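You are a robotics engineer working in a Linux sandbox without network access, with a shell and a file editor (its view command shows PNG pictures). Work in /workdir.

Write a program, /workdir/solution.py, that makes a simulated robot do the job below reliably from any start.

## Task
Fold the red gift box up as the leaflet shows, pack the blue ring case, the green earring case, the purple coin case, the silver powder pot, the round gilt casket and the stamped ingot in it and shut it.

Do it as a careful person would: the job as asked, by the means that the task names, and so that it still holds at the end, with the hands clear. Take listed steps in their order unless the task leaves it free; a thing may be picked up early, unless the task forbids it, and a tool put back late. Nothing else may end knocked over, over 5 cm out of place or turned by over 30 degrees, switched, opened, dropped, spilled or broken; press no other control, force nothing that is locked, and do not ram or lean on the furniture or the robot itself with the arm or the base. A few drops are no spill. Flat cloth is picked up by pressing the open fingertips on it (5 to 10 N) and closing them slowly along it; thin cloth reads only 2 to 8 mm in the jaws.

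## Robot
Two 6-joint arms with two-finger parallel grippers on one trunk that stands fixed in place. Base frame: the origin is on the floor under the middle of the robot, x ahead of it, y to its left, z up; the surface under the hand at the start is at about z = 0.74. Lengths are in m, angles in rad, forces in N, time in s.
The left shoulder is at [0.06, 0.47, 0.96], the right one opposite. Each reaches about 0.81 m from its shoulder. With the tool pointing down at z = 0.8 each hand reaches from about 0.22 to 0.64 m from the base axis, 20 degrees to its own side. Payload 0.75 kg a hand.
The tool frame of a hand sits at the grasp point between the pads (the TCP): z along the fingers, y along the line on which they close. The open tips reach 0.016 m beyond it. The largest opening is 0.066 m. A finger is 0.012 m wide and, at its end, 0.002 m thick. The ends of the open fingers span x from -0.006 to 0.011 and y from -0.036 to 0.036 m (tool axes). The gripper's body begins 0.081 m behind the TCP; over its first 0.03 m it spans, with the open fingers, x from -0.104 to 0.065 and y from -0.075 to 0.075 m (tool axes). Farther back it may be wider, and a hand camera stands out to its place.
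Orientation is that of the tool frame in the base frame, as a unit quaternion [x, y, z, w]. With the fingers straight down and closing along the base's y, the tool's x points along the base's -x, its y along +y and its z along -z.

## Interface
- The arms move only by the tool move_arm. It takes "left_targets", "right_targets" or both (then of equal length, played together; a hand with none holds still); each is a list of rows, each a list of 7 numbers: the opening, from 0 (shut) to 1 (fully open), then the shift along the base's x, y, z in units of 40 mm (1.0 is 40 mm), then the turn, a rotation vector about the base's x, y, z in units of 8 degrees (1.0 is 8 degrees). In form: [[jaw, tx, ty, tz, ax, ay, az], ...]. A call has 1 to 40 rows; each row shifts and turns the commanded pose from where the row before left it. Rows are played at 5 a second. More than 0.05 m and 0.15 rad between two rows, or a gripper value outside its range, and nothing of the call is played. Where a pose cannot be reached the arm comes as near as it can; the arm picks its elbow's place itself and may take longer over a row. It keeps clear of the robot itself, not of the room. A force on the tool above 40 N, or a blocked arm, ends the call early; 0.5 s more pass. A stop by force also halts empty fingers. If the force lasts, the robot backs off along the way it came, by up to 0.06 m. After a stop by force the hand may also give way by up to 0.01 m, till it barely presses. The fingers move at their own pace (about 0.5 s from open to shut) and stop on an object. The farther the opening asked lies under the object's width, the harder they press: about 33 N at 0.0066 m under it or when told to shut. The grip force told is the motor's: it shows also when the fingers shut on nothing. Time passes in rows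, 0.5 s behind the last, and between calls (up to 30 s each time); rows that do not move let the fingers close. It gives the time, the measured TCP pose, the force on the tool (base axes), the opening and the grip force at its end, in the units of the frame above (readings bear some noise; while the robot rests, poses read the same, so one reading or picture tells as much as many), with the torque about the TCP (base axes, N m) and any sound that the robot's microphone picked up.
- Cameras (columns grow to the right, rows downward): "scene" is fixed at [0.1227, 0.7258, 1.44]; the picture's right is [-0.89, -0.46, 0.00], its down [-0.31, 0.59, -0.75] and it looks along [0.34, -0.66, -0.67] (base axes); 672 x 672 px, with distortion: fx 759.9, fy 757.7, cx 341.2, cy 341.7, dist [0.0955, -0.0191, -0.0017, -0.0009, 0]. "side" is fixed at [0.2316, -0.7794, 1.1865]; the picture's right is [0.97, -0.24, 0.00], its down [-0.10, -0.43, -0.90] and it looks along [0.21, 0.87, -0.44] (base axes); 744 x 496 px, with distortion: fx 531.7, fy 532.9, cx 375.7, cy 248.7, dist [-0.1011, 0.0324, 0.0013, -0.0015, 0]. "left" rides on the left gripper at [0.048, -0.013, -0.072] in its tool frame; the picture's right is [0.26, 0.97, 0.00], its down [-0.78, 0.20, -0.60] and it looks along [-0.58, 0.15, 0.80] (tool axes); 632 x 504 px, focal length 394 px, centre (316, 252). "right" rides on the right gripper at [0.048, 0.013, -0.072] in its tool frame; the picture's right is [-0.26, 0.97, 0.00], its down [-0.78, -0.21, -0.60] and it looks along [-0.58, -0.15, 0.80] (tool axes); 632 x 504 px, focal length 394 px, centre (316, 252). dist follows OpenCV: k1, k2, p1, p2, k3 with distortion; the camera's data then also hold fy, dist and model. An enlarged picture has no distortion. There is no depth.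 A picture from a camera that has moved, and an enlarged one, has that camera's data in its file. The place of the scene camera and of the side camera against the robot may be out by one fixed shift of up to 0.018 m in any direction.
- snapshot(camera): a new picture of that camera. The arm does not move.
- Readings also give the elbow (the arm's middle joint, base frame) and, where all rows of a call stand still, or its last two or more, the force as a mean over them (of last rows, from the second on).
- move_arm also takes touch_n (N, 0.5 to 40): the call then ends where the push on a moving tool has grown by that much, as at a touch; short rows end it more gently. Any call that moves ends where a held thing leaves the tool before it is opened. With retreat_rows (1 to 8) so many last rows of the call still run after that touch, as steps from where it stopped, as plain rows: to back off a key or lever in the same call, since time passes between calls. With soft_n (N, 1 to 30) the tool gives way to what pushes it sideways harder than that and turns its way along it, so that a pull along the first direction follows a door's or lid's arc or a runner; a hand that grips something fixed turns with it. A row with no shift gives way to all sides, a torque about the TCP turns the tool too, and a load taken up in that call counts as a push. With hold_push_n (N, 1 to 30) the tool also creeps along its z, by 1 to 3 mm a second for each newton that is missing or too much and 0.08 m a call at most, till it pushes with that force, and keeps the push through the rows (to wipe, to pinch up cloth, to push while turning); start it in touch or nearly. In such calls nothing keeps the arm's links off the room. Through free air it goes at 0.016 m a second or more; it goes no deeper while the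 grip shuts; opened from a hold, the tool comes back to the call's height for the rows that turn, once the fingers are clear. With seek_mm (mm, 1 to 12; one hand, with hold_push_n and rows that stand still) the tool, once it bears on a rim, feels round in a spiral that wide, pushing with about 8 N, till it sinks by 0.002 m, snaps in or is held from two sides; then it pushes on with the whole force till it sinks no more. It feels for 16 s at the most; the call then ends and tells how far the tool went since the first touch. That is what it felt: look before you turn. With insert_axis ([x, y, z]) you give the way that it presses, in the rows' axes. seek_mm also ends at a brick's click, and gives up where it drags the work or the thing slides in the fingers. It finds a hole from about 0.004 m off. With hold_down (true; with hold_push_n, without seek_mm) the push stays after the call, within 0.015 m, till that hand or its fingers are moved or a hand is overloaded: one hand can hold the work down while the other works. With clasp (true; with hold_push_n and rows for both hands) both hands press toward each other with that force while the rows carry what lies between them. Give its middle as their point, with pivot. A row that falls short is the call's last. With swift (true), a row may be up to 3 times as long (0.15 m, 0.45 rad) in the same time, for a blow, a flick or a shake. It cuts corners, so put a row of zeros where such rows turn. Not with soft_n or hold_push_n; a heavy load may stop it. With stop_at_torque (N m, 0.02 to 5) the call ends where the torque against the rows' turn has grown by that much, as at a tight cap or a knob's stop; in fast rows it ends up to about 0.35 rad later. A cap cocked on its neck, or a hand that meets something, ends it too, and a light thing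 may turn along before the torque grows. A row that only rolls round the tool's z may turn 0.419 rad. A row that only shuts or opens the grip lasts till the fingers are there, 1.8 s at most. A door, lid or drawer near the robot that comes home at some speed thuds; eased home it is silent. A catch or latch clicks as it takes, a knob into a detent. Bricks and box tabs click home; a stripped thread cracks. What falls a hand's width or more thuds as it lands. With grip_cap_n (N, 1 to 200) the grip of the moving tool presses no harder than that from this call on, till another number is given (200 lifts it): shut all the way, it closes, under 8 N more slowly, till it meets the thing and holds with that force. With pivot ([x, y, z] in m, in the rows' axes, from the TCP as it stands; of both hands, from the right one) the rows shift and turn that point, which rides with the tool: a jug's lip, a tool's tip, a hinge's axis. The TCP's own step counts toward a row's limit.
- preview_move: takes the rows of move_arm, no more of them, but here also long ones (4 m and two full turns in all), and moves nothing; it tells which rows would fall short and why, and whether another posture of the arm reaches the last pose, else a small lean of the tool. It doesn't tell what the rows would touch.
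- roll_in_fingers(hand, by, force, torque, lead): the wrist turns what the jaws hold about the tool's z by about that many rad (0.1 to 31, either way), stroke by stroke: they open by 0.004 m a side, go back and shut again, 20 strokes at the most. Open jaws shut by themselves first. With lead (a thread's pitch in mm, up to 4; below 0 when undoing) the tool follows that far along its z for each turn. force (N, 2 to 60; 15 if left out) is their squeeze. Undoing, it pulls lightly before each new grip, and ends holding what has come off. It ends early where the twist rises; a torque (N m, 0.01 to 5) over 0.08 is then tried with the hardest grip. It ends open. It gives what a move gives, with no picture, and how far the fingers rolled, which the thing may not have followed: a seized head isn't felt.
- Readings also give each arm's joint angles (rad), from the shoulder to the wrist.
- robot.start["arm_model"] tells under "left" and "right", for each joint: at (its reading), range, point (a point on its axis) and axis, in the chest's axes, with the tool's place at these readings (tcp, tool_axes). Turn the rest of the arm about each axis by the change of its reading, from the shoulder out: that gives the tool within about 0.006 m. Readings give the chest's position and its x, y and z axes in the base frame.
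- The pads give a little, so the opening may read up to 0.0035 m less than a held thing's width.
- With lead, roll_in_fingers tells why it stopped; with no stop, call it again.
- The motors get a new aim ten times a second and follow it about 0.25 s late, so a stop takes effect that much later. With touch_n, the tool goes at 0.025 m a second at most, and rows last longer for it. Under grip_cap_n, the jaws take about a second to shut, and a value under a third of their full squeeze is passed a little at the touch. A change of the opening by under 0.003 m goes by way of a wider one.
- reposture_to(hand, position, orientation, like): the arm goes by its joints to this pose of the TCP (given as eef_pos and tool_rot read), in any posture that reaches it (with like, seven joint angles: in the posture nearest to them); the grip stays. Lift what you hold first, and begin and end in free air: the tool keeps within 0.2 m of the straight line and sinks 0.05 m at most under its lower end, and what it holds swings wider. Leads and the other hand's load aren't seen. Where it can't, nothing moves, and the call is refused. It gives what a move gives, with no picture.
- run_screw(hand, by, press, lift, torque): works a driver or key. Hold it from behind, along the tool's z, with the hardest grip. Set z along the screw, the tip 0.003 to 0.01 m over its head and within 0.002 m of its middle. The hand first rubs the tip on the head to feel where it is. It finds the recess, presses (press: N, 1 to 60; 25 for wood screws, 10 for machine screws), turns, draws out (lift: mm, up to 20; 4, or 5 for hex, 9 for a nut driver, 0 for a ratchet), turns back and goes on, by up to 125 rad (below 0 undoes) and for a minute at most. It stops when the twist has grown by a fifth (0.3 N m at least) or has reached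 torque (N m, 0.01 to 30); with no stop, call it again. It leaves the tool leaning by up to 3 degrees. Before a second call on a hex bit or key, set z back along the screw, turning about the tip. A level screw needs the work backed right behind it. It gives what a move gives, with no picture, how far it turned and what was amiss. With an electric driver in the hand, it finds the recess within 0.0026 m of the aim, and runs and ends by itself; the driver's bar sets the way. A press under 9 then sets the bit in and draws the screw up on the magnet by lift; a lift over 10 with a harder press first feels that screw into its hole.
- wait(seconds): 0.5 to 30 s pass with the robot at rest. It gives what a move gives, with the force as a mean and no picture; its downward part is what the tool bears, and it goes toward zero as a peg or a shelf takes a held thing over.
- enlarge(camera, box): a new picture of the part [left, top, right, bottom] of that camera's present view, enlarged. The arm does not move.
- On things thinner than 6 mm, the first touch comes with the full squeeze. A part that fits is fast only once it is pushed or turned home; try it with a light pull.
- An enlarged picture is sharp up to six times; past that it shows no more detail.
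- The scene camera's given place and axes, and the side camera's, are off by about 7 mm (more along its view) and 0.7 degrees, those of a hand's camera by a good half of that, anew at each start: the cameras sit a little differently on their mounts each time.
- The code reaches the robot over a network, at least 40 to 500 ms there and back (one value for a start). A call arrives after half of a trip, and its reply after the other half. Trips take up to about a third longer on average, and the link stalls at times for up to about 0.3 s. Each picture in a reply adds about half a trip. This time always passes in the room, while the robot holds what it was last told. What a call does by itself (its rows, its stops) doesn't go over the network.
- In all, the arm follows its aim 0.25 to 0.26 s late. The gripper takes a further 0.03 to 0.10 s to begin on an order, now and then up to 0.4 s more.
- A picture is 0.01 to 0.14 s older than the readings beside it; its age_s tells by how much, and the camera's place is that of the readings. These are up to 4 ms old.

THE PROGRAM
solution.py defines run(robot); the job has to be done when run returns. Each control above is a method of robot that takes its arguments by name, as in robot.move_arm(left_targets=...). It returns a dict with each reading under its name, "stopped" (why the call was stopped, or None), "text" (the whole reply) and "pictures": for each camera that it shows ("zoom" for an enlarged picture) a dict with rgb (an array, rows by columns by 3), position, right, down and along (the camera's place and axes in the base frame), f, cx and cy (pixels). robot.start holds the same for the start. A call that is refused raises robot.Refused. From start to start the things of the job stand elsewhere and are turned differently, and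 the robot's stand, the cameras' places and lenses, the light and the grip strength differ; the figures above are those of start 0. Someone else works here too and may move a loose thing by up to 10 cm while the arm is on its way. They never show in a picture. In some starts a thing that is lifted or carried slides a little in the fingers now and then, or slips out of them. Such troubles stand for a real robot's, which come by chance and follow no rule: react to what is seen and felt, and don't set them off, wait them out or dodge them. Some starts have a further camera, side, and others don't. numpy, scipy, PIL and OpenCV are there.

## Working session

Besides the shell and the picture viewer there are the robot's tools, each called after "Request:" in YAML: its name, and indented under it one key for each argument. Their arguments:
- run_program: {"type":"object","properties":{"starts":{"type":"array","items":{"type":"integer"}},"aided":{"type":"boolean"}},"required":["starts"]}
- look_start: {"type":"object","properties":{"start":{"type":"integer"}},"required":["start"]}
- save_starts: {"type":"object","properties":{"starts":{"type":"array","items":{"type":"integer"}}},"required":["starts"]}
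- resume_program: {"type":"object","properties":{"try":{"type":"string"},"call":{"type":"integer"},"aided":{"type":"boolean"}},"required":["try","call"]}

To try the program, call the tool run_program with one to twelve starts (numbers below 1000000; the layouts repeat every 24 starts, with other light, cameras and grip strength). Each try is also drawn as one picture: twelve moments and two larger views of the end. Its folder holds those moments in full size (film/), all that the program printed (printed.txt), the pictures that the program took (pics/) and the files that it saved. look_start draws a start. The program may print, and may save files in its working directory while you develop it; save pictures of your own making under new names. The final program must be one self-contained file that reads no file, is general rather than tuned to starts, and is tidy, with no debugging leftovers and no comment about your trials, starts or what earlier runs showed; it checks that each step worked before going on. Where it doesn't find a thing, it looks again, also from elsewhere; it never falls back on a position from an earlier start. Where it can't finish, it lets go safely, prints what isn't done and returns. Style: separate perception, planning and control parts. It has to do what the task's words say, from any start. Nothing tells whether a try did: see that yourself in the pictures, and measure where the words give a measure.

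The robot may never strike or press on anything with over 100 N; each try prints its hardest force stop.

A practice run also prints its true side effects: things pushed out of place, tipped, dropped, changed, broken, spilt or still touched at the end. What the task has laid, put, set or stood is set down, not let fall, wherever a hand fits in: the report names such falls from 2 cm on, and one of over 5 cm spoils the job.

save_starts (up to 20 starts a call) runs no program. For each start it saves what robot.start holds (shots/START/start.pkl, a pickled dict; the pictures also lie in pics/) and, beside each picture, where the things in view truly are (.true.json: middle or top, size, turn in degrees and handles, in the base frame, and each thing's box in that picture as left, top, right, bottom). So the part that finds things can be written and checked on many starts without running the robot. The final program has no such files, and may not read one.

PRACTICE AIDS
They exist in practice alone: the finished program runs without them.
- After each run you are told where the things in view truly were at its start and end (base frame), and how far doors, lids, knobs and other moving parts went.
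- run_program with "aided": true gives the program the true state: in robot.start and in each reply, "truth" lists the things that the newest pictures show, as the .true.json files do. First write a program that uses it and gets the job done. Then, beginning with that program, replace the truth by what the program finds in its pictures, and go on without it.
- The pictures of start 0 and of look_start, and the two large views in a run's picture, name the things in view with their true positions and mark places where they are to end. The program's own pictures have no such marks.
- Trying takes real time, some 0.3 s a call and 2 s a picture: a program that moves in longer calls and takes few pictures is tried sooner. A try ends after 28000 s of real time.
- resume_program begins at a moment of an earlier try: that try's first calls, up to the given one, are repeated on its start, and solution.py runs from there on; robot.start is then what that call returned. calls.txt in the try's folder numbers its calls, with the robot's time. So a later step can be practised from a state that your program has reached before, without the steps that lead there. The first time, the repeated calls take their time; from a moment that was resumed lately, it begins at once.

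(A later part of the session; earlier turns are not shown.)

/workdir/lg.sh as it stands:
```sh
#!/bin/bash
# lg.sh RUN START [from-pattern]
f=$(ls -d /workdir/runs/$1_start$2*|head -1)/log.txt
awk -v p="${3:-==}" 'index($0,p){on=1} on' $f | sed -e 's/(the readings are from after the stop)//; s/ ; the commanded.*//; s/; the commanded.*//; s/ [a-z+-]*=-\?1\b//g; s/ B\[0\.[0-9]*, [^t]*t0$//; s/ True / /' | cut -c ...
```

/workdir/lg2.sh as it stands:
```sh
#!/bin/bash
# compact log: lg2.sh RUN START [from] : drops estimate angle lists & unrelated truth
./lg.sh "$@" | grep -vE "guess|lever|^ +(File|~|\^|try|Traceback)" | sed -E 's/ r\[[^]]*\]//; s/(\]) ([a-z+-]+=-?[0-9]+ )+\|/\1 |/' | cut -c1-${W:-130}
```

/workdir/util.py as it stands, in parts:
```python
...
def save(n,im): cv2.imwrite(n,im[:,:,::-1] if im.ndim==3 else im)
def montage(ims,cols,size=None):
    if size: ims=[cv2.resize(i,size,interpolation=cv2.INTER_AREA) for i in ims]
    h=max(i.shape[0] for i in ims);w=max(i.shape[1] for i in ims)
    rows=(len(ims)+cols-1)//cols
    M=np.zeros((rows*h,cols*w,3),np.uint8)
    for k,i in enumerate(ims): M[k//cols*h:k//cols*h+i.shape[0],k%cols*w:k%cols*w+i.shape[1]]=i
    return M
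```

View /workdir/tmp/m.png

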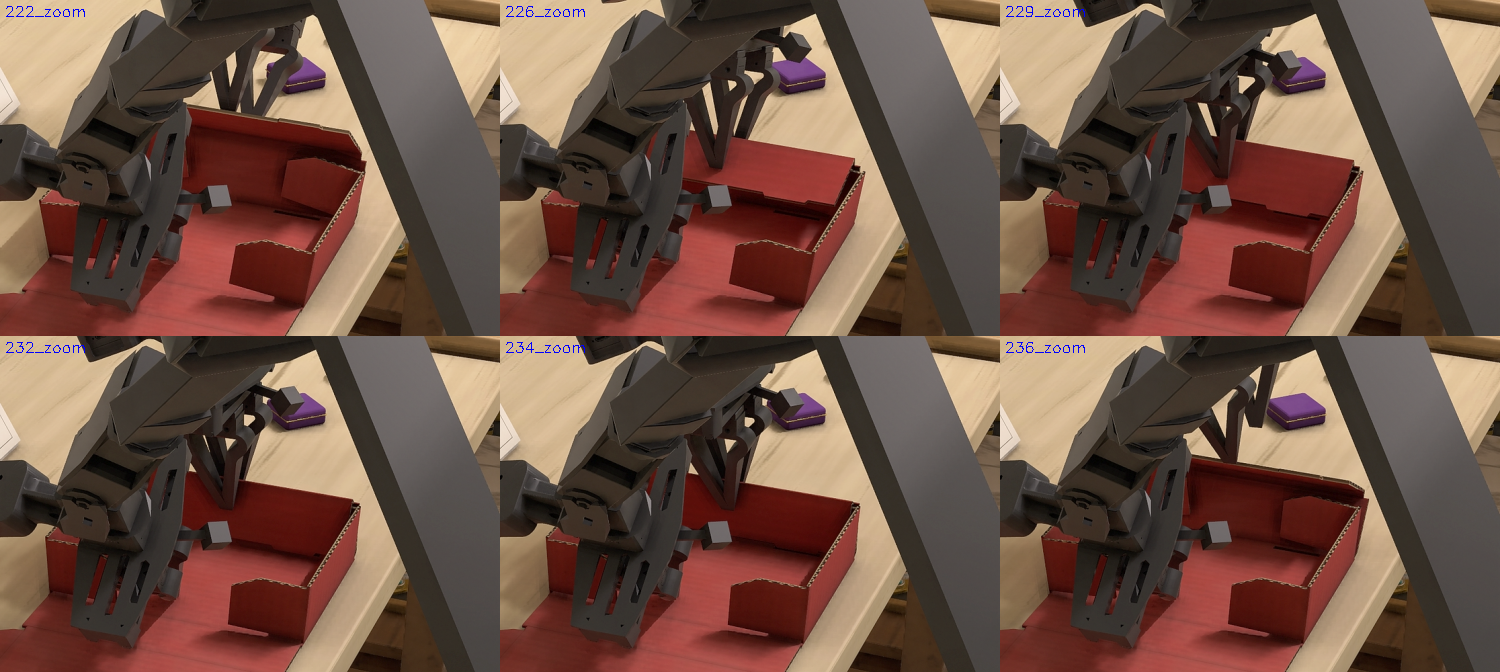

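```bash
cd /workdir && W=120 ./lg2.sh 019 7 "== side+" | head -48; python3 - <<'E'
import cv2,numpy as np
from util import *
d='/workdir/runs/019_start20/'
import glob
fs=[glob.glob(d+f'ov_{n:03d}_*')[0] for n in (29,31,33)]
ims=[cv2.resize(cv2.imread(f)[:,:,::-1],None,fx=.75,fy=.75) for f in fs]
save('tmp/m.png',montage(ims,3))
E
```

```text
== side+ left lean 16
#63 look l (70, 95, 0.6)  B[0.4128 0.0552 -0.5] |
#65 land l e[1.0 2.6 1.3] F[-20 13 20] o64.2 g0 |
#66 level l e[-0.4 0.3 -0.6] F[8 -4 9] o64.6 g0 |
#67 level l e[0.0 0.1 -0.5] F[7 -2 10] o64.7 g0 |
#68 level l e[0.5 0.0 -0.2] F[11 -5 9] o65.8 g0 |
#69 shut l e[1.1 -0.6 0.0] F[-1 -0 13] o55.4 g10 |
#70 turn->55,48 l e[1.4 -4.0 -4.5] F[-4 5 28] o37.7 g0 | side+=3
#72 look l (78, 94, 2.4) (53, 60) B[0.4201 0.0497 -0.9] | side+=3
#74 land l e[2.8 -2.4 1.1] F[4 -2 14] o64.1 g0 | side+=3
#75 level l e[-0.3 0.1 -0.4] F[-2 3 8] o64.9 g0 | side+=3
#76 level l e[0.7 0.1 -0.6] F[13 -6 7] o65.9 g1 | side+=3
#77 shut l e[1.0 -0.5 0.2] F[13 -8 12] o52.9 g8 | side+=4
#78 turn->58,48 l e[5.2 2.9 -5.6] F[7 -7 11] o43.5 g13 | side+=39
   TEXT left hand out of reach, approached as far as the arm can: row 8 (row 8: the arm can't take that pose from this p
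   TEXT left hand out of reach, approached as far as the arm can: row 10 (row 10: joint 2 at its end (1 is at the should
#80 look l False (43, 68, 4.4) (29, 39) B[0.4201 0.0497 -0.9] | side+=11
   TEXT left hand out of reach, approached as far as the arm can: row 2 (row 2: joint 2 at its end (1 is at the shoulder
#82 look l (51, 80, 1.2) (30, 41) B[0.4077 0.0482 -2.0] | side+=11
   TEXT left hand out of reach, approached as far as the arm can: row 1 (row 1: joint 2 at its end (1 is at the shoulder
#85 land l e[8.7 -12.4 56.8] F[3 -1 4] o65.6 g0 | side+=11
#86 level l e[6.7 -11.1 60.6] F[-19 11 1] o65.6 g0 | side+=11
#87 level l e[5.9 -9.7 58.4] F[-11 7 1] o65.6 g0 | side+=11
#88 level l e[6.4 -11.1 53.3] F[9 -4 -1] o65.6 g0 | side+=11
#89 level l e[8.5 -12.5 73.7] F[-19 11 6] o65.6 g0 | side+=11
#90 level l e[4.5 -8.9 69.9] F[-18 11 6] o65.6 g0 | side+=11
   TEXT left hand out of reach, approached as far as the arm can: row 1 (row 1: joint 2 at its end (1 is at the shoulder
#91 level l e[2.2 -8.2 76.0] F[-15 10 8] o65.6 g0 | side+=11
   TEXT left hand out of reach, approached as far as the arm can: row 1 (row 1: joint 2 at its end (1 is at the shoulder
#92 shut l e[0.2 -1.5 52.5] F[-5 3 5] o65.6 g0 | side+=11
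   TEXT left hand out of reach, approached as far as the arm can: row 1 (row 1: joint 2 at its end (1 is at the shoulder
#93 turn->61,48 l e[-57.6 -3.0 -5.3] F[7 -5 -4] o35.9 g0 | side+=11 side-=80
   TEXT left hand out of reach, approached as far as the arm can: row 9 (row 9: the arm is stretched; short by 0.004 m a
#95 look l (66, 96, 0.7) (28, 42) B[0.4095 0.0456 -2.2] | side+=11
#97 land l e[-2.5 3.4 27.7] F[3 -1 3] o65.9 g0 | side+=11
#98 level l e[-10.4 5.8 15.9] F[17 -10 -4] o65.9 g0 | side+=11
#99 level l e[-11.0 5.7 15.8] F[17 -9 -6] o65.9 g0 | side+=11
#100 level l e[-12.0 5.8 17.1] F[16 -9 -4] o65.9 g0 | side+=11
#101 shut l e[-19.5 12.8 3.6] F[3 -1 -5] o38.0 g0 | side+=11
#102 turn->62,48 l e[-71.9 12.9 -18.7] F[5 -3 -4] o35.9 g0 | side-=80 side+=11
   TEXT left hand out of reach, approached as far as the arm can: row 9 (row 9: the arm can't take that pose from this p
#104 look l (74, 102, 1.1) (45, 53) B[0.4056 0.0498 -1.5] | side+=11
#106 land l e[-11.6 3.8 17.7] F[2 -0 3] o65.8 g0 | side+=11
#107 level l e[-18.9 5.9 8.2] F[17 -9 -6] o65.8 g0 | side+=11
#108 level l e[-19.7 6.2 9.5] F[17 -9 -4] o65.8 g0 | side+=11
#109 shut l e[-26.7 13.3 -2.8] F[3 -1 -6] o42.2 g0 | side+=11
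#110 turn->64,48 l e[-85.1 13.5 -22.3] F[3 -2 3] o36.0 g0 | side-=80 side+=11
#112 look l (79, 96, 0.9) (46, 54) B[0.4023 0.0494 -0.3] | side+=11
```

View /workdir/tmp/m.png

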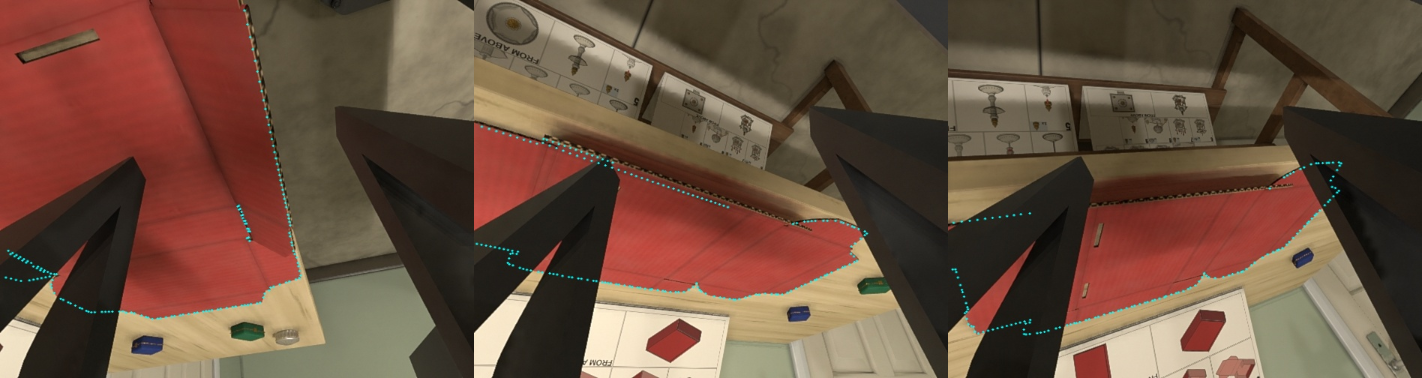

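```bash
cd /workdir && ls && wc -l src/*.py e13.py
```

```text
cal1.py
cal2.py
cal3.py
cal4.py
cal5.py
ch.py
dry.py
e1.py
e10.py
e11.py
e12.py
e13.py
e2.py
e3.py
e4.py
e5.py
e6.py
e7.py
e8.py
e9.py
exlib.py
fitarm.py
fitfr.py
fitk.py
fitk2.py
kin.py
last.sh
lay.py
lg.sh
lg2.sh
lib.py
mk.sh
mz.py
pics
reach.py
rp.py
runs
shots
solution.py
src
src_015
start0
t1.py
tmp
tq.py
util.py
  179 src/card.py
   85 src/ctl.py
   75 src/ctl_old.py
   52 src/dev.py
   93 src/est.py
  213 src/fold.py
   15 src/geo.py
   27 src/job.py
   24 src/kin.py
   21 e13.py
  784 total
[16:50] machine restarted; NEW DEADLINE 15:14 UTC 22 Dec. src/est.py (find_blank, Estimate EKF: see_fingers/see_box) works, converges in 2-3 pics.
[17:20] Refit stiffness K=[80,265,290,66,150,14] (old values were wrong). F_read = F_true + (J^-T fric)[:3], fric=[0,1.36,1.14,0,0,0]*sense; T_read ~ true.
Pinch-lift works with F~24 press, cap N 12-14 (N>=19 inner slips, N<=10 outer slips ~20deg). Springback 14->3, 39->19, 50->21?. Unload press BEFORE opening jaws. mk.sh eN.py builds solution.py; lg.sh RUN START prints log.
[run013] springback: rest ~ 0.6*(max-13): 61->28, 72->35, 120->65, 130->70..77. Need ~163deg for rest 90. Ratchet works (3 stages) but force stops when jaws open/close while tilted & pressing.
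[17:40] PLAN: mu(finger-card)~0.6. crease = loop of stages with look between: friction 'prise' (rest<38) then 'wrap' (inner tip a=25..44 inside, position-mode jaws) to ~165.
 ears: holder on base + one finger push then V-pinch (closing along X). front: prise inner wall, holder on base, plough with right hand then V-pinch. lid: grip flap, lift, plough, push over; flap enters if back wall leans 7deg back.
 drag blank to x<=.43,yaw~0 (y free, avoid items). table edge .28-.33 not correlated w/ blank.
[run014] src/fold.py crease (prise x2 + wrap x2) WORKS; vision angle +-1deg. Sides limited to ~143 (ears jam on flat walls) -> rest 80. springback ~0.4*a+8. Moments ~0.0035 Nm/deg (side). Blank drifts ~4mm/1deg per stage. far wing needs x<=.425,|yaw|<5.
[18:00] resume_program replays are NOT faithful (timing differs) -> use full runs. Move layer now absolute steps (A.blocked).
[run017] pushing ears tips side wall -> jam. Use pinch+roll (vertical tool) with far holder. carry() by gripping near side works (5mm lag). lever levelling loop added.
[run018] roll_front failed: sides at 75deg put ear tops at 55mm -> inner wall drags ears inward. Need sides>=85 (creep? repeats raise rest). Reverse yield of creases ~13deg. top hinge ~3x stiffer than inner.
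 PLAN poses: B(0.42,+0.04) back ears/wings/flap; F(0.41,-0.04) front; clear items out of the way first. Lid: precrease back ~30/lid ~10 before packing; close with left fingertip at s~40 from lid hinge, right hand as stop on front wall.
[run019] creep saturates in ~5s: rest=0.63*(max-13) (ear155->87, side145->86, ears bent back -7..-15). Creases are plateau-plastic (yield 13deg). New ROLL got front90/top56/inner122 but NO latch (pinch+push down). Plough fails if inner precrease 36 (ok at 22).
```

```bash
cd /workdir && cat src/kin.py src/geo.py src/card.py
```

```text
import numpy as np
from scipy.spatial.transform import Rotation as Rot
UPPER,FORE,HAND,KINK=0.3059,0.3001,0.1999,0.1948
Q_LOW=np.array([-3.054,-1.815,0.035,-3.054,-1.832,-3.054]); Q_HIGH=np.array([3.054,1.221,3.106,3.054,2.199,3.054])
def rot_y(a): c,s=np.cos(a),np.sin(a); return np.array([[c,0,s],[0,1,0],[-s,0,c]])
def rot_z(a): c,s=np.cos(a),np.sin(a); return np.array([[c,-s,0],[s,c,0],[0,0,1]])
def chain(h,q):
    s=1 if h=='left' else -1
    sh=np.array([0.06,0.47*s,0.9598]); R1=rot_z(-s*q[0]); R2=R1@rot_y(q[1]+KINK); el=sh+R2[:,2]*UPPER
    R3=R1@rot_y(q[1]+q[2]); wr=el+R3[:,2]*FORE; R4=R3@rot_z(-s*q[3]); R5=R4@rot_y(q[4]); R=R5@rot_z(-s*q[5])
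    return wr+R[:,2]*HAND,R,np.array([sh,sh,el,wr,wr,wr]),np.array([[0,0,-s],R1[:,1],R1[:,1],-s*R3[:,2],R4[:,1],-s*R[:,2]])
def fk(h,q): return chain(h,q)[:2]
def ik(h,p,R):
    s=1 if h=='left' else -1
    w=p-R[:,2]*HAND-[0.06,0.47*s,0.9598]; d=np.linalg.norm(w)
    if d>UPPER+FORE-0.0005: return None
    q0=-s*np.arctan2(w[1],w[0]); a=np.arctan2(np.hypot(w[0],w[1]),w[2])
    b=np.arccos((UPPER**2+d*d-FORE**2)/(2*UPPER*d)); c=np.arccos((FORE**2+d*d-UPPER**2)/(2*FORE*d))
    q1=a-b-KINK; q2=a+c-q1
    M=(rot_z(-s*q0)@rot_y(q1+q2)).T@R
    return np.array([q0,q1,q2,-s*np.arctan2(M[1,2],M[0,2]),np.arccos(np.clip(M[2,2],-1,1)),-s*np.arctan2(M[2,1],-M[2,0])])
def jac(h,q):
    p,R,P,A=chain(h,q); return np.vstack([np.cross(A,p-P).T,A.T])
def shoulder(h): return np.array([0.06,0.47 if h=='left' else -0.47,0.9598])
DEAD=np.array([2.5,11.7,8,3.5,3.5,3.5])*1e-3
def sag(name,q):
    p,R,P,A=chain(name,q); pts=[(P[1]+P[2])/2,(P[2]+P[3])/2,P[3]+R[:,2]*0.09]; G=np.zeros(6)
    for pt,last,m in zip(pts,(1,2,5),(0.8,0.75,0.75)): G[:last+1]-=np.cross(A,pt-P)[:last+1,2]*9.81*m
    return G*[0,0.0027,0.0026,0.02,0.012,0]
STIFF=np.array([80,265,290,66,150,14.])
def unit(v): v=np.asarray(v,float); return v/np.linalg.norm(v)
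def frame(z,y):
    z=unit(z); y=np.asarray(y,float); y=unit(y-z*(y@z)); return np.stack([np.cross(y,z),y,z],1)
def aim(az,pitch,roll=0):
    az,pitch,roll=np.radians([az,pitch,roll])
    z=np.array([np.cos(az)*np.cos(pitch),np.sin(az)*np.cos(pitch),-np.sin(pitch)])
    return frame(z,[-np.sin(az),np.cos(az),0])@rot_z(roll)
def rotvec(R): return Rot.from_matrix(R).as_rotvec()
def turn(v): return Rot.from_rotvec(v).as_matrix()
import cv2
TABLE=0.74
THICK=3.0
def _rect(x0,x1,y0,y1): return [(x0,y0),(x1,y0),(x1,y1),(x0,y1)]
def _mirror(poly,s): return [(s*x,y) for x,y in poly][::s]
def _panels():
    P={'base':(None,(0,0),(1,0),[_rect(-96.6,96.6,-61,69),_rect(-96.6,96.6,-69,-65),_rect(-96.6,-71.5,-65,-61),_rect(-35,35,-65,-61),_rect(71.5,96.6,-65,-61)]),
       'front':('base',(0,-69),(-1,0),[_rect(-98.1,98.1,-117.5,-69)]),
       'top':('front',(0,-116),(-1,0),[_rect(-93,93,-123,-116)]),
       'inner':('top',(0,-123),(-1,0),[[(-91,-169),(91,-169),(93,-123),(-93,-123)],_rect(37,70,-172,-169),_rect(-70,-37,-172,-169)]),
       'back':('base',(0,69),(1,0),[_rect(-96.5,96.5,69,117.1)]),
       'lid':('back',(0,116),(1,0),[_rect(-92.8,92.8,116,245)]),
       'flap':('lid',(0,244),(1,0),[[(-87,244),(87,244),(75,282.5),(-75,282.5)]])}
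    for s,n in((1,'+'),(-1,'-')):
        P['side'+n]=('base',(s*96.6,0),(0,-s),[_mirror(_rect(96.6,143,-67.2,67.2),s)])
        P['fear'+n]=('side'+n,(0,-66),(-1,0),[_mirror([(99.6,-126),(131,-126),(141,-106),(141,-66),(99.6,-66)],s)])
        P['bear'+n]=('side'+n,(0,66),(1,0),[_mirror([(99.6,66),(141,66),(141,101),(131,120),(99.6,120)],s)])
        P['wing'+n]=('lid',(s*92,0),(0,-s),[_mirror([(92,122.6),(100,124),(110,131.3),(119.6,144.3),(130.5,165.3),(130.5,222.3),(92,237.6)],s)])
    return P
PANELS=_panels()
def panel_poses(angles):
    """Rotation and shift (m) of every panel in the box frame, for hinge angles in degrees."""
    out={}
    for name,(parent,at,axis,_) in PANELS.items():
        if parent is None: out[name]=(np.eye(3),np.zeros(3)); continue
        R=turn(np.radians(angles.get(name,0.0))*np.array([*axis,0.0])); c=np.array([*at,THICK/2])/1000
        Rp,tp=out[parent]; out[name]=(Rp@R,tp+Rp@(c-R@c))
    return out
def _slabs():
    slabs=[]; marks=[]
    for k,(name,(_,_,_,polys)) in enumerate(PANELS.items()):
        for poly in polys:
            a=np.array(poly,float)/1000; b=np.roll(a,-1,0); t=(b-a)/np.linalg.norm(b-a,axis=1)[:,None]
            n=np.c_[t[:,1],-t[:,0],np.zeros(len(a))]
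            slabs.append((k,np.vstack([[0,0,1],[0,0,-1],n]),np.r_[THICK/1000,0,np.sum(n[:,:2]*a,1)]))
            for p,q,tt,nn in zip(a,b,t,n):
                m=max(1,int(np.linalg.norm(q-p)/0.004))
                for u in(np.arange(m)+0.5)/m:
                    for z in(0,THICK/1000): marks.append([k,*(p+(q-p)*u),z,*tt,0,*nn])
    return slabs,np.array(marks)
SLABS,MARKS=_slabs()
NAMES=list(PANELS)
def cast(poses,eye,rays):
    """For rays in the box frame: range, panel index (-1 for none) and whether a printed face is hit."""
    best=np.full(len(rays),np.inf); who=np.full(len(rays),-1); face=np.zeros(len(rays),bool)
    for k,n,d in SLABS:
        R,t=poses[NAMES[k]]; N=n@R.T; gap=d+N@t-N@eye; den=rays@N.T
        den[np.abs(den)<1e-12]=1e-12
        hit=gap/den; ins=np.where(den<0,hit,-np.inf); enter=ins.max(1); leave=np.where(den>0,hit,np.inf).min(1)
        ok=(enter<leave)&(enter>0)&(enter<best)
        best[ok]=enter[ok]; who[ok]=k; face[ok]=ins[ok].argmax(1)<2
    return best,who,face
class View:
    """One picture with its lens and its camera's pose (columns of R: right, down, along)."""
    def __init__(s,pic):
        s.rgb=np.asarray(pic['rgb']); s.f=np.array([pic['f'],pic.get('fy') or pic['f']],float); s.c=np.array([pic['cx'],pic['cy']])-0.5
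        s.p=np.array(pic['position'],float); s.R=Rot.from_matrix(np.stack([pic['right'],pic['down'],pic['along']],1)).as_matrix()
        if pic.get('dist') is not None:
            K=np.array([[s.f[0],0,s.c[0]],[0,s.f[1],s.c[1]],[0,0,1]]); s.rgb=cv2.undistort(s.rgb,K,np.asarray(pic['dist'],float))
        im=cv2.GaussianBlur(s.rgb.astype(np.float32),(0,0),0.6); r,g,b=im[...,0],im[...,1],im[...,2]
        s.redness=r-1.25*np.maximum(g,b); s.red=(s.redness>0.14*r)&(r>35)&(g<1.45*b+12)
        s.dark=(im.max(2)<105)&(r<1.35*g+4)
        s.blind=cv2.dilate(cv2.morphologyEx(s.dark.astype(np.uint8),cv2.MORPH_OPEN,np.ones((9,9),np.uint8)),np.ones((9,9),np.uint8))>0
    def pixels(s,P,pose=None):
        R,p=pose or(s.R,s.p); d=(np.asarray(P)-p)@R
        return d[...,:2]/np.maximum(d[...,2:],1e-3)*s.f+s.c
    def rays(s,uv,pose=None):
        R,p=pose or(s.R,s.p); d=np.concatenate([(uv-s.c)/s.f,np.ones(uv.shape[:-1]+(1,))],-1)@R.T
        return d/np.linalg.norm(d,axis=-1,keepdims=True)
    def sample(s,im,uv):
        uv=uv.astype(np.float32); return cv2.remap(im.astype(np.float32),uv[...,0],uv[...,1],cv2.INTER_LINEAR,borderMode=cv2.BORDER_REPLICATE)
    def inside(s,uv,m=3):
        h,w=s.red.shape; return(uv[...,0]>m)&(uv[...,1]>m)&(uv[...,0]<w-1-m)&(uv[...,1]<h-1-m)
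def place_marks(poses,idx,what=slice(1,4)):
    R=np.array([poses[n][0] for n in NAMES]); t=np.array([poses[n][1] for n in NAMES]); k=MARKS[idx,0].astype(int)
    P=np.einsum('nij,nj->ni',R[k],MARKS[idx,what])
    return P+t[k] if what.start==1 else P
def outline(view,pose,poses,panels=None):
    """The marks that show as a border of red in this view, with their pixels and outward normals."""
    idx=np.flatnonzero(np.isin(MARKS[:,0],range(len(NAMES)) if panels is None else panels)); P=place_marks(poses,idx); uv=view.pixels(P,pose)
    keep=view.inside(uv)&((P-pose[1])@pose[0][:,2]>0.02); idx,P,uv=idx[keep],P[keep],uv[keep]
    t=view.pixels(P+1e-4*place_marks(poses,idx,slice(4,7)),pose)-uv; n=np.c_[t[:,1],-t[:,0]]/(np.linalg.norm(t,axis=1)[:,None]+1e-12)
    keep=(idx//2*0.618)%1<np.linalg.norm(t,axis=1)*40/6; idx,P,uv,n=idx[keep],P[keep],uv[keep],n[keep]
    o=view.pixels(P+1e-4*place_marks(poses,idx,slice(7,10)),pose)-uv; n*=np.sign(np.sum(o*n,1))[:,None]
    r_in,who,face_in=cast(poses,pose[1],view.rays(uv-0.4*n,pose)); _,_,face_out=cast(poses,pose[1],view.rays(uv+0.4*n,pose)); _,_,face_far=cast(poses,pose[1],view.rays(uv+1.5*n,pose))
    _,_,face_deep=cast(poses,pose[1],view.rays(uv-2*n,pose)); slot=(MARKS[idx,0]==0)&(MARKS[idx,2]<0)&(np.abs(MARKS[idx,1])<0.09)
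    keep=~slot&face_in&face_deep&~face_out&~face_far&(who==MARKS[idx,0])&(np.abs(r_in-np.linalg.norm(P-pose[1],axis=1))<0.003)
    return idx[keep],uv[keep],n[keep]
def find_edges(view,uv,n,reach,blind=True):
    """Offset along n to the nearest strong fall of redness, and whether one was found."""
    steps=np.arange(-reach-2,reach+2.01,0.5); line=uv[:,None]+steps[None,:,None]*n[:,None]
    red=view.sample(view.redness,line); fall=red[:,:-4]-red[:,4:]; at=steps[2:-2]
    mask=view.sample(view.red,line); ok=(mask[:,:-4]>0.5)&~(blind&(view.sample(view.blind,line)[:,2:-2]>0))&view.inside(line[:,2:-2])
    fall=np.where(ok,fall/np.maximum(red[:,:-4],25),0)
    raw=red[:,:-4]-red[:,4:]; peak=ok&(raw>=np.roll(raw,1,1))&(raw>np.roll(raw,-1,1))&(fall>0.4)&(raw>10); peak[:,[0,-1]]=False
    j=np.where(peak,np.abs(at),1e3).argmin(1).clip(1,len(at)-2); i=np.arange(len(uv)); a,b,c=raw[i,j-1],raw[i,j],raw[i,j+1]
    return at[j]+0.25*np.clip((a-c)/np.minimum(a-2*b+c,-1e-6),-1,1),peak.any(1)
def robust_fit(match,mean,root,u=None,reaches=(14,9,6,4,3,2)):
    """Fits z = mean + root @ u (u standard normal) to picture edges. match(z, reach) gives the misfit function and the count sought."""
    u=np.zeros(len(mean)) if u is None else u; one=np.eye(len(mean))
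    for reach in reaches:
        z=mean+root@u; misfit,sought=match(z,reach); r=misfit(z)
        J=np.stack([(misfit(z+root[:,i]*1e-3)-r)*1e3 for i in range(len(z))],1); du=np.zeros(len(z))
        for _ in range(6):
            e=r+J@du; w=1/(1+(e/(0.3*reach))**2)**2/4
            H=J.T@(J*w[:,None])+one; du=du-np.linalg.solve(H,J.T@(w*e)+du+u)
        u=u+du
    return mean+root@u,root@np.linalg.inv(H)@root.T,int(np.sum(np.abs(r+J@du)<1.2)),int(sought)
def match_card(view,cam,angles,reach):
    idx,uv,n=outline(view,cam,panel_poses(angles))
    if len(idx)==0: return(lambda cam,angles:np.zeros(0)),0
    off,ok=find_edges(view,uv,n,reach); sought=np.sum(view.sample(view.blind,uv[None])==0)
    idx,uv,n=idx[ok],(uv+off[:,None]*n)[ok],n[ok]
    return(lambda cam,angles:np.sum((view.pixels(place_marks(panel_poses(angles),idx),cam)-uv)*n,1)),sought
FINGER=np.array([[8.07,1.78,16],[8.07,0,16],[-1.79,0,16],[13.32,13.15,-10],[-10.98,2.46,-10]])/1000
def finger_marks(opening):
    u=np.linspace(0.12,0.88,10)[:,None]; P=[]; T=[]; inner=[]
    for s in(-1,1):
        V=FINGER*[1,s,1]+[0,s*opening/2,0]
        for i,j in((0,3),(1,2),(2,4)):
            P.append(V[i]+(V[j]-V[i])*u); T.append(unit(V[j]-V[i])+0*u); inner.append(np.array([0.003,s*(opening/2+0.002),0.004])+0*u)
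    return np.vstack(P),np.vstack(T),np.vstack(inner)
def match_fingers(view,cam,opening,reach):
    P,T,inner=finger_marks(opening); uv=view.pixels(P,cam); t=view.pixels(P+1e-4*T,cam)-uv
    n=np.c_[t[:,1],-t[:,0]]/np.linalg.norm(t,axis=1)[:,None]; n*=np.sign(np.sum((view.pixels(inner,cam)-uv)*n,1))[:,None]
    off,ok=find_edges(view,uv,n,reach,blind=False); uv=uv+off[:,None]*n; ok&=view.sample(view.blind,(uv+7*n)[None])[0]>0
    return(lambda cam:np.sum((view.pixels(P[ok],cam)-uv[ok])*n[ok],1)),len(P)
def finger_shift(view,cam,opening):
    """The shift of the camera across its view that best puts the fingers on the dark parts of the picture."""
    P,T,inner=finger_marks(opening); uv=view.pixels(P,cam); t=view.pixels(P+1e-4*T,cam)-uv
    n=np.c_[t[:,1],-t[:,0]]/np.linalg.norm(t,axis=1)[:,None]; n*=np.sign(np.sum((view.pixels(inner,cam)-uv)*n,1))[:,None]
    dark=cv2.GaussianBlur(view.dark.astype(np.float32),(0,0),3); steps=np.arange(-0.012,0.0121,0.0015)
    shifts=np.stack(np.meshgrid(steps,steps,steps[::2]),-1).reshape(-1,3)@cam[0].T; uv=view.pixels(P[None]-shifts[:,None],cam)
    return shifts[np.argmax((view.sample(dark,uv+4*n)-view.sample(dark,uv-4*n)).sum(1))]
def coarse_turn(view,pose,poses,span=7.0):
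    """The small turn of the camera (own axes) that lays the model's red best over the picture's."""
    step=4; seen=np.where(view.blind,0,np.where(view.red,1.0,-1.0))[::step,::step].astype(np.float32)
    h,w=seen.shape; m=24; K=np.array([[view.f[0]/step,0,view.c[0]/step],[0,view.f[1]/step,view.c[1]/step],[0,0,1]])
    uv=np.stack(np.meshgrid(np.arange(-m,w+m),np.arange(-m,h+m)),-1)*float(step)
    model=cv2.GaussianBlur(cast(poses,pose[1],view.rays(uv.reshape(-1,2),pose))[2].reshape(uv.shape[:2]).astype(np.float32),(0,0),1.0)
    Km=K+[[0,0,m],[0,0,m],[0,0,0]]; Ki=np.linalg.inv(K)
    def score(v): return float(np.sum(seen*cv2.warpPerspective(model,Km@turn(np.radians(v))@Ki,(w,h),flags=cv2.INTER_LINEAR|cv2.WARP_INVERSE_MAP)))-0.3*float(v@v)
    best=np.zeros(3)
    for d in(span/2,span/4,span/8,span/16):
        for _ in range(2): best=max((best+d*(np.array(k)-1) for k in np.ndindex(3,3,3)),key=score)
    return np.radians(best)

def carried_by(hinge):
    """The panels that turn with this hinge."""
    names=[hinge]
    for name,(parent,*_) in PANELS.items():
        if parent in names: names.append(name)
    return names
def search_card(view,cam,angles,hinge,shift,yaw):
    """The likeliest few (camera pose, hinge angle) pairs on a grid of box shifts, turns and hinge angles."""
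    R,p=cam; scale=view.f[0]*max(0.3,-R[2,2])/max(p[2],0.1); step=max(0.003,shift/6)
    seen=cv2.GaussianBlur(np.where(view.blind,0,np.where(view.red,1.0,-1.0)).astype(np.float32),(0,0),0.5*step*scale); seen=np.pad(seen[1:-1,1:-1],1)
    known=cv2.erode(np.pad(~view.blind[1:-1,1:-1],1).astype(np.float32),np.ones((7,7)))
    centre=(p-R[:,2]*p[2]/min(R[2,2],-0.3))*[1,1,0]; d=np.arange(-shift,shift+1e-6,step); grid=np.stack(np.meshgrid(d,d,np.arange(-3,4)*yaw/3),-1).reshape(-1,3)
    turns=Rot.from_rotvec(grid[:,2:]*[0,0,1]).as_matrix(); Rs=turns@R; ps=turns@(p-centre)+centre+grid*[1,1,0]
    def score(angles,panels):
        poses=panel_poses(angles); idx,_,n=outline(view,cam,poses,panels); idx,n=idx[::2],n[::2]
        if len(idx)==0: return np.zeros(len(grid))
        c=(place_marks(poses,idx)[None]-ps[:,None])@Rs; uv=c[...,:2]/np.maximum(c[...,2:],1e-3)*view.f+view.c; n=n*0.6*step*scale
        return np.sum(view.sample(known,uv)*((view.sample(seen,uv-n)-view.sample(seen,uv+n))/2-0.2),1)
    own=[NAMES.index(n) for n in carried_by(hinge)] if hinge else []
    fixed=score(angles,[k for k in range(len(NAMES)) if k not in own])-2*np.sum((grid/[shift,shift,yaw])**2,1); found=[]
    for angle in np.arange(0,126,7) if hinge else [None]:
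        total=fixed+(score({**angles,hinge:angle},own) if hinge else 0); k=total.argmax(); found.append((total[k],(Rs[k],ps[k]),angle))
    best=[]
    for _,pose,angle in sorted(found,key=lambda f:-f[0]):
        if len(best)<3 and all(abs(angle-b[1])>10 for b in best): best.append((pose,angle))
    return best
def support(view,cam,angles,panels=None):
    """How many marks of these panels lie on an edge of the picture, and how many should."""
    idx,uv,n=outline(view,cam,panel_poses(angles),panels)
    if len(idx)==0: return 0,0
    off,ok=find_edges(view,uv,n,3); free=view.sample(view.blind,uv[None])[0]==0
    return int(np.sum(ok&(np.abs(off)<1.5))),int(np.sum(free|ok))
```

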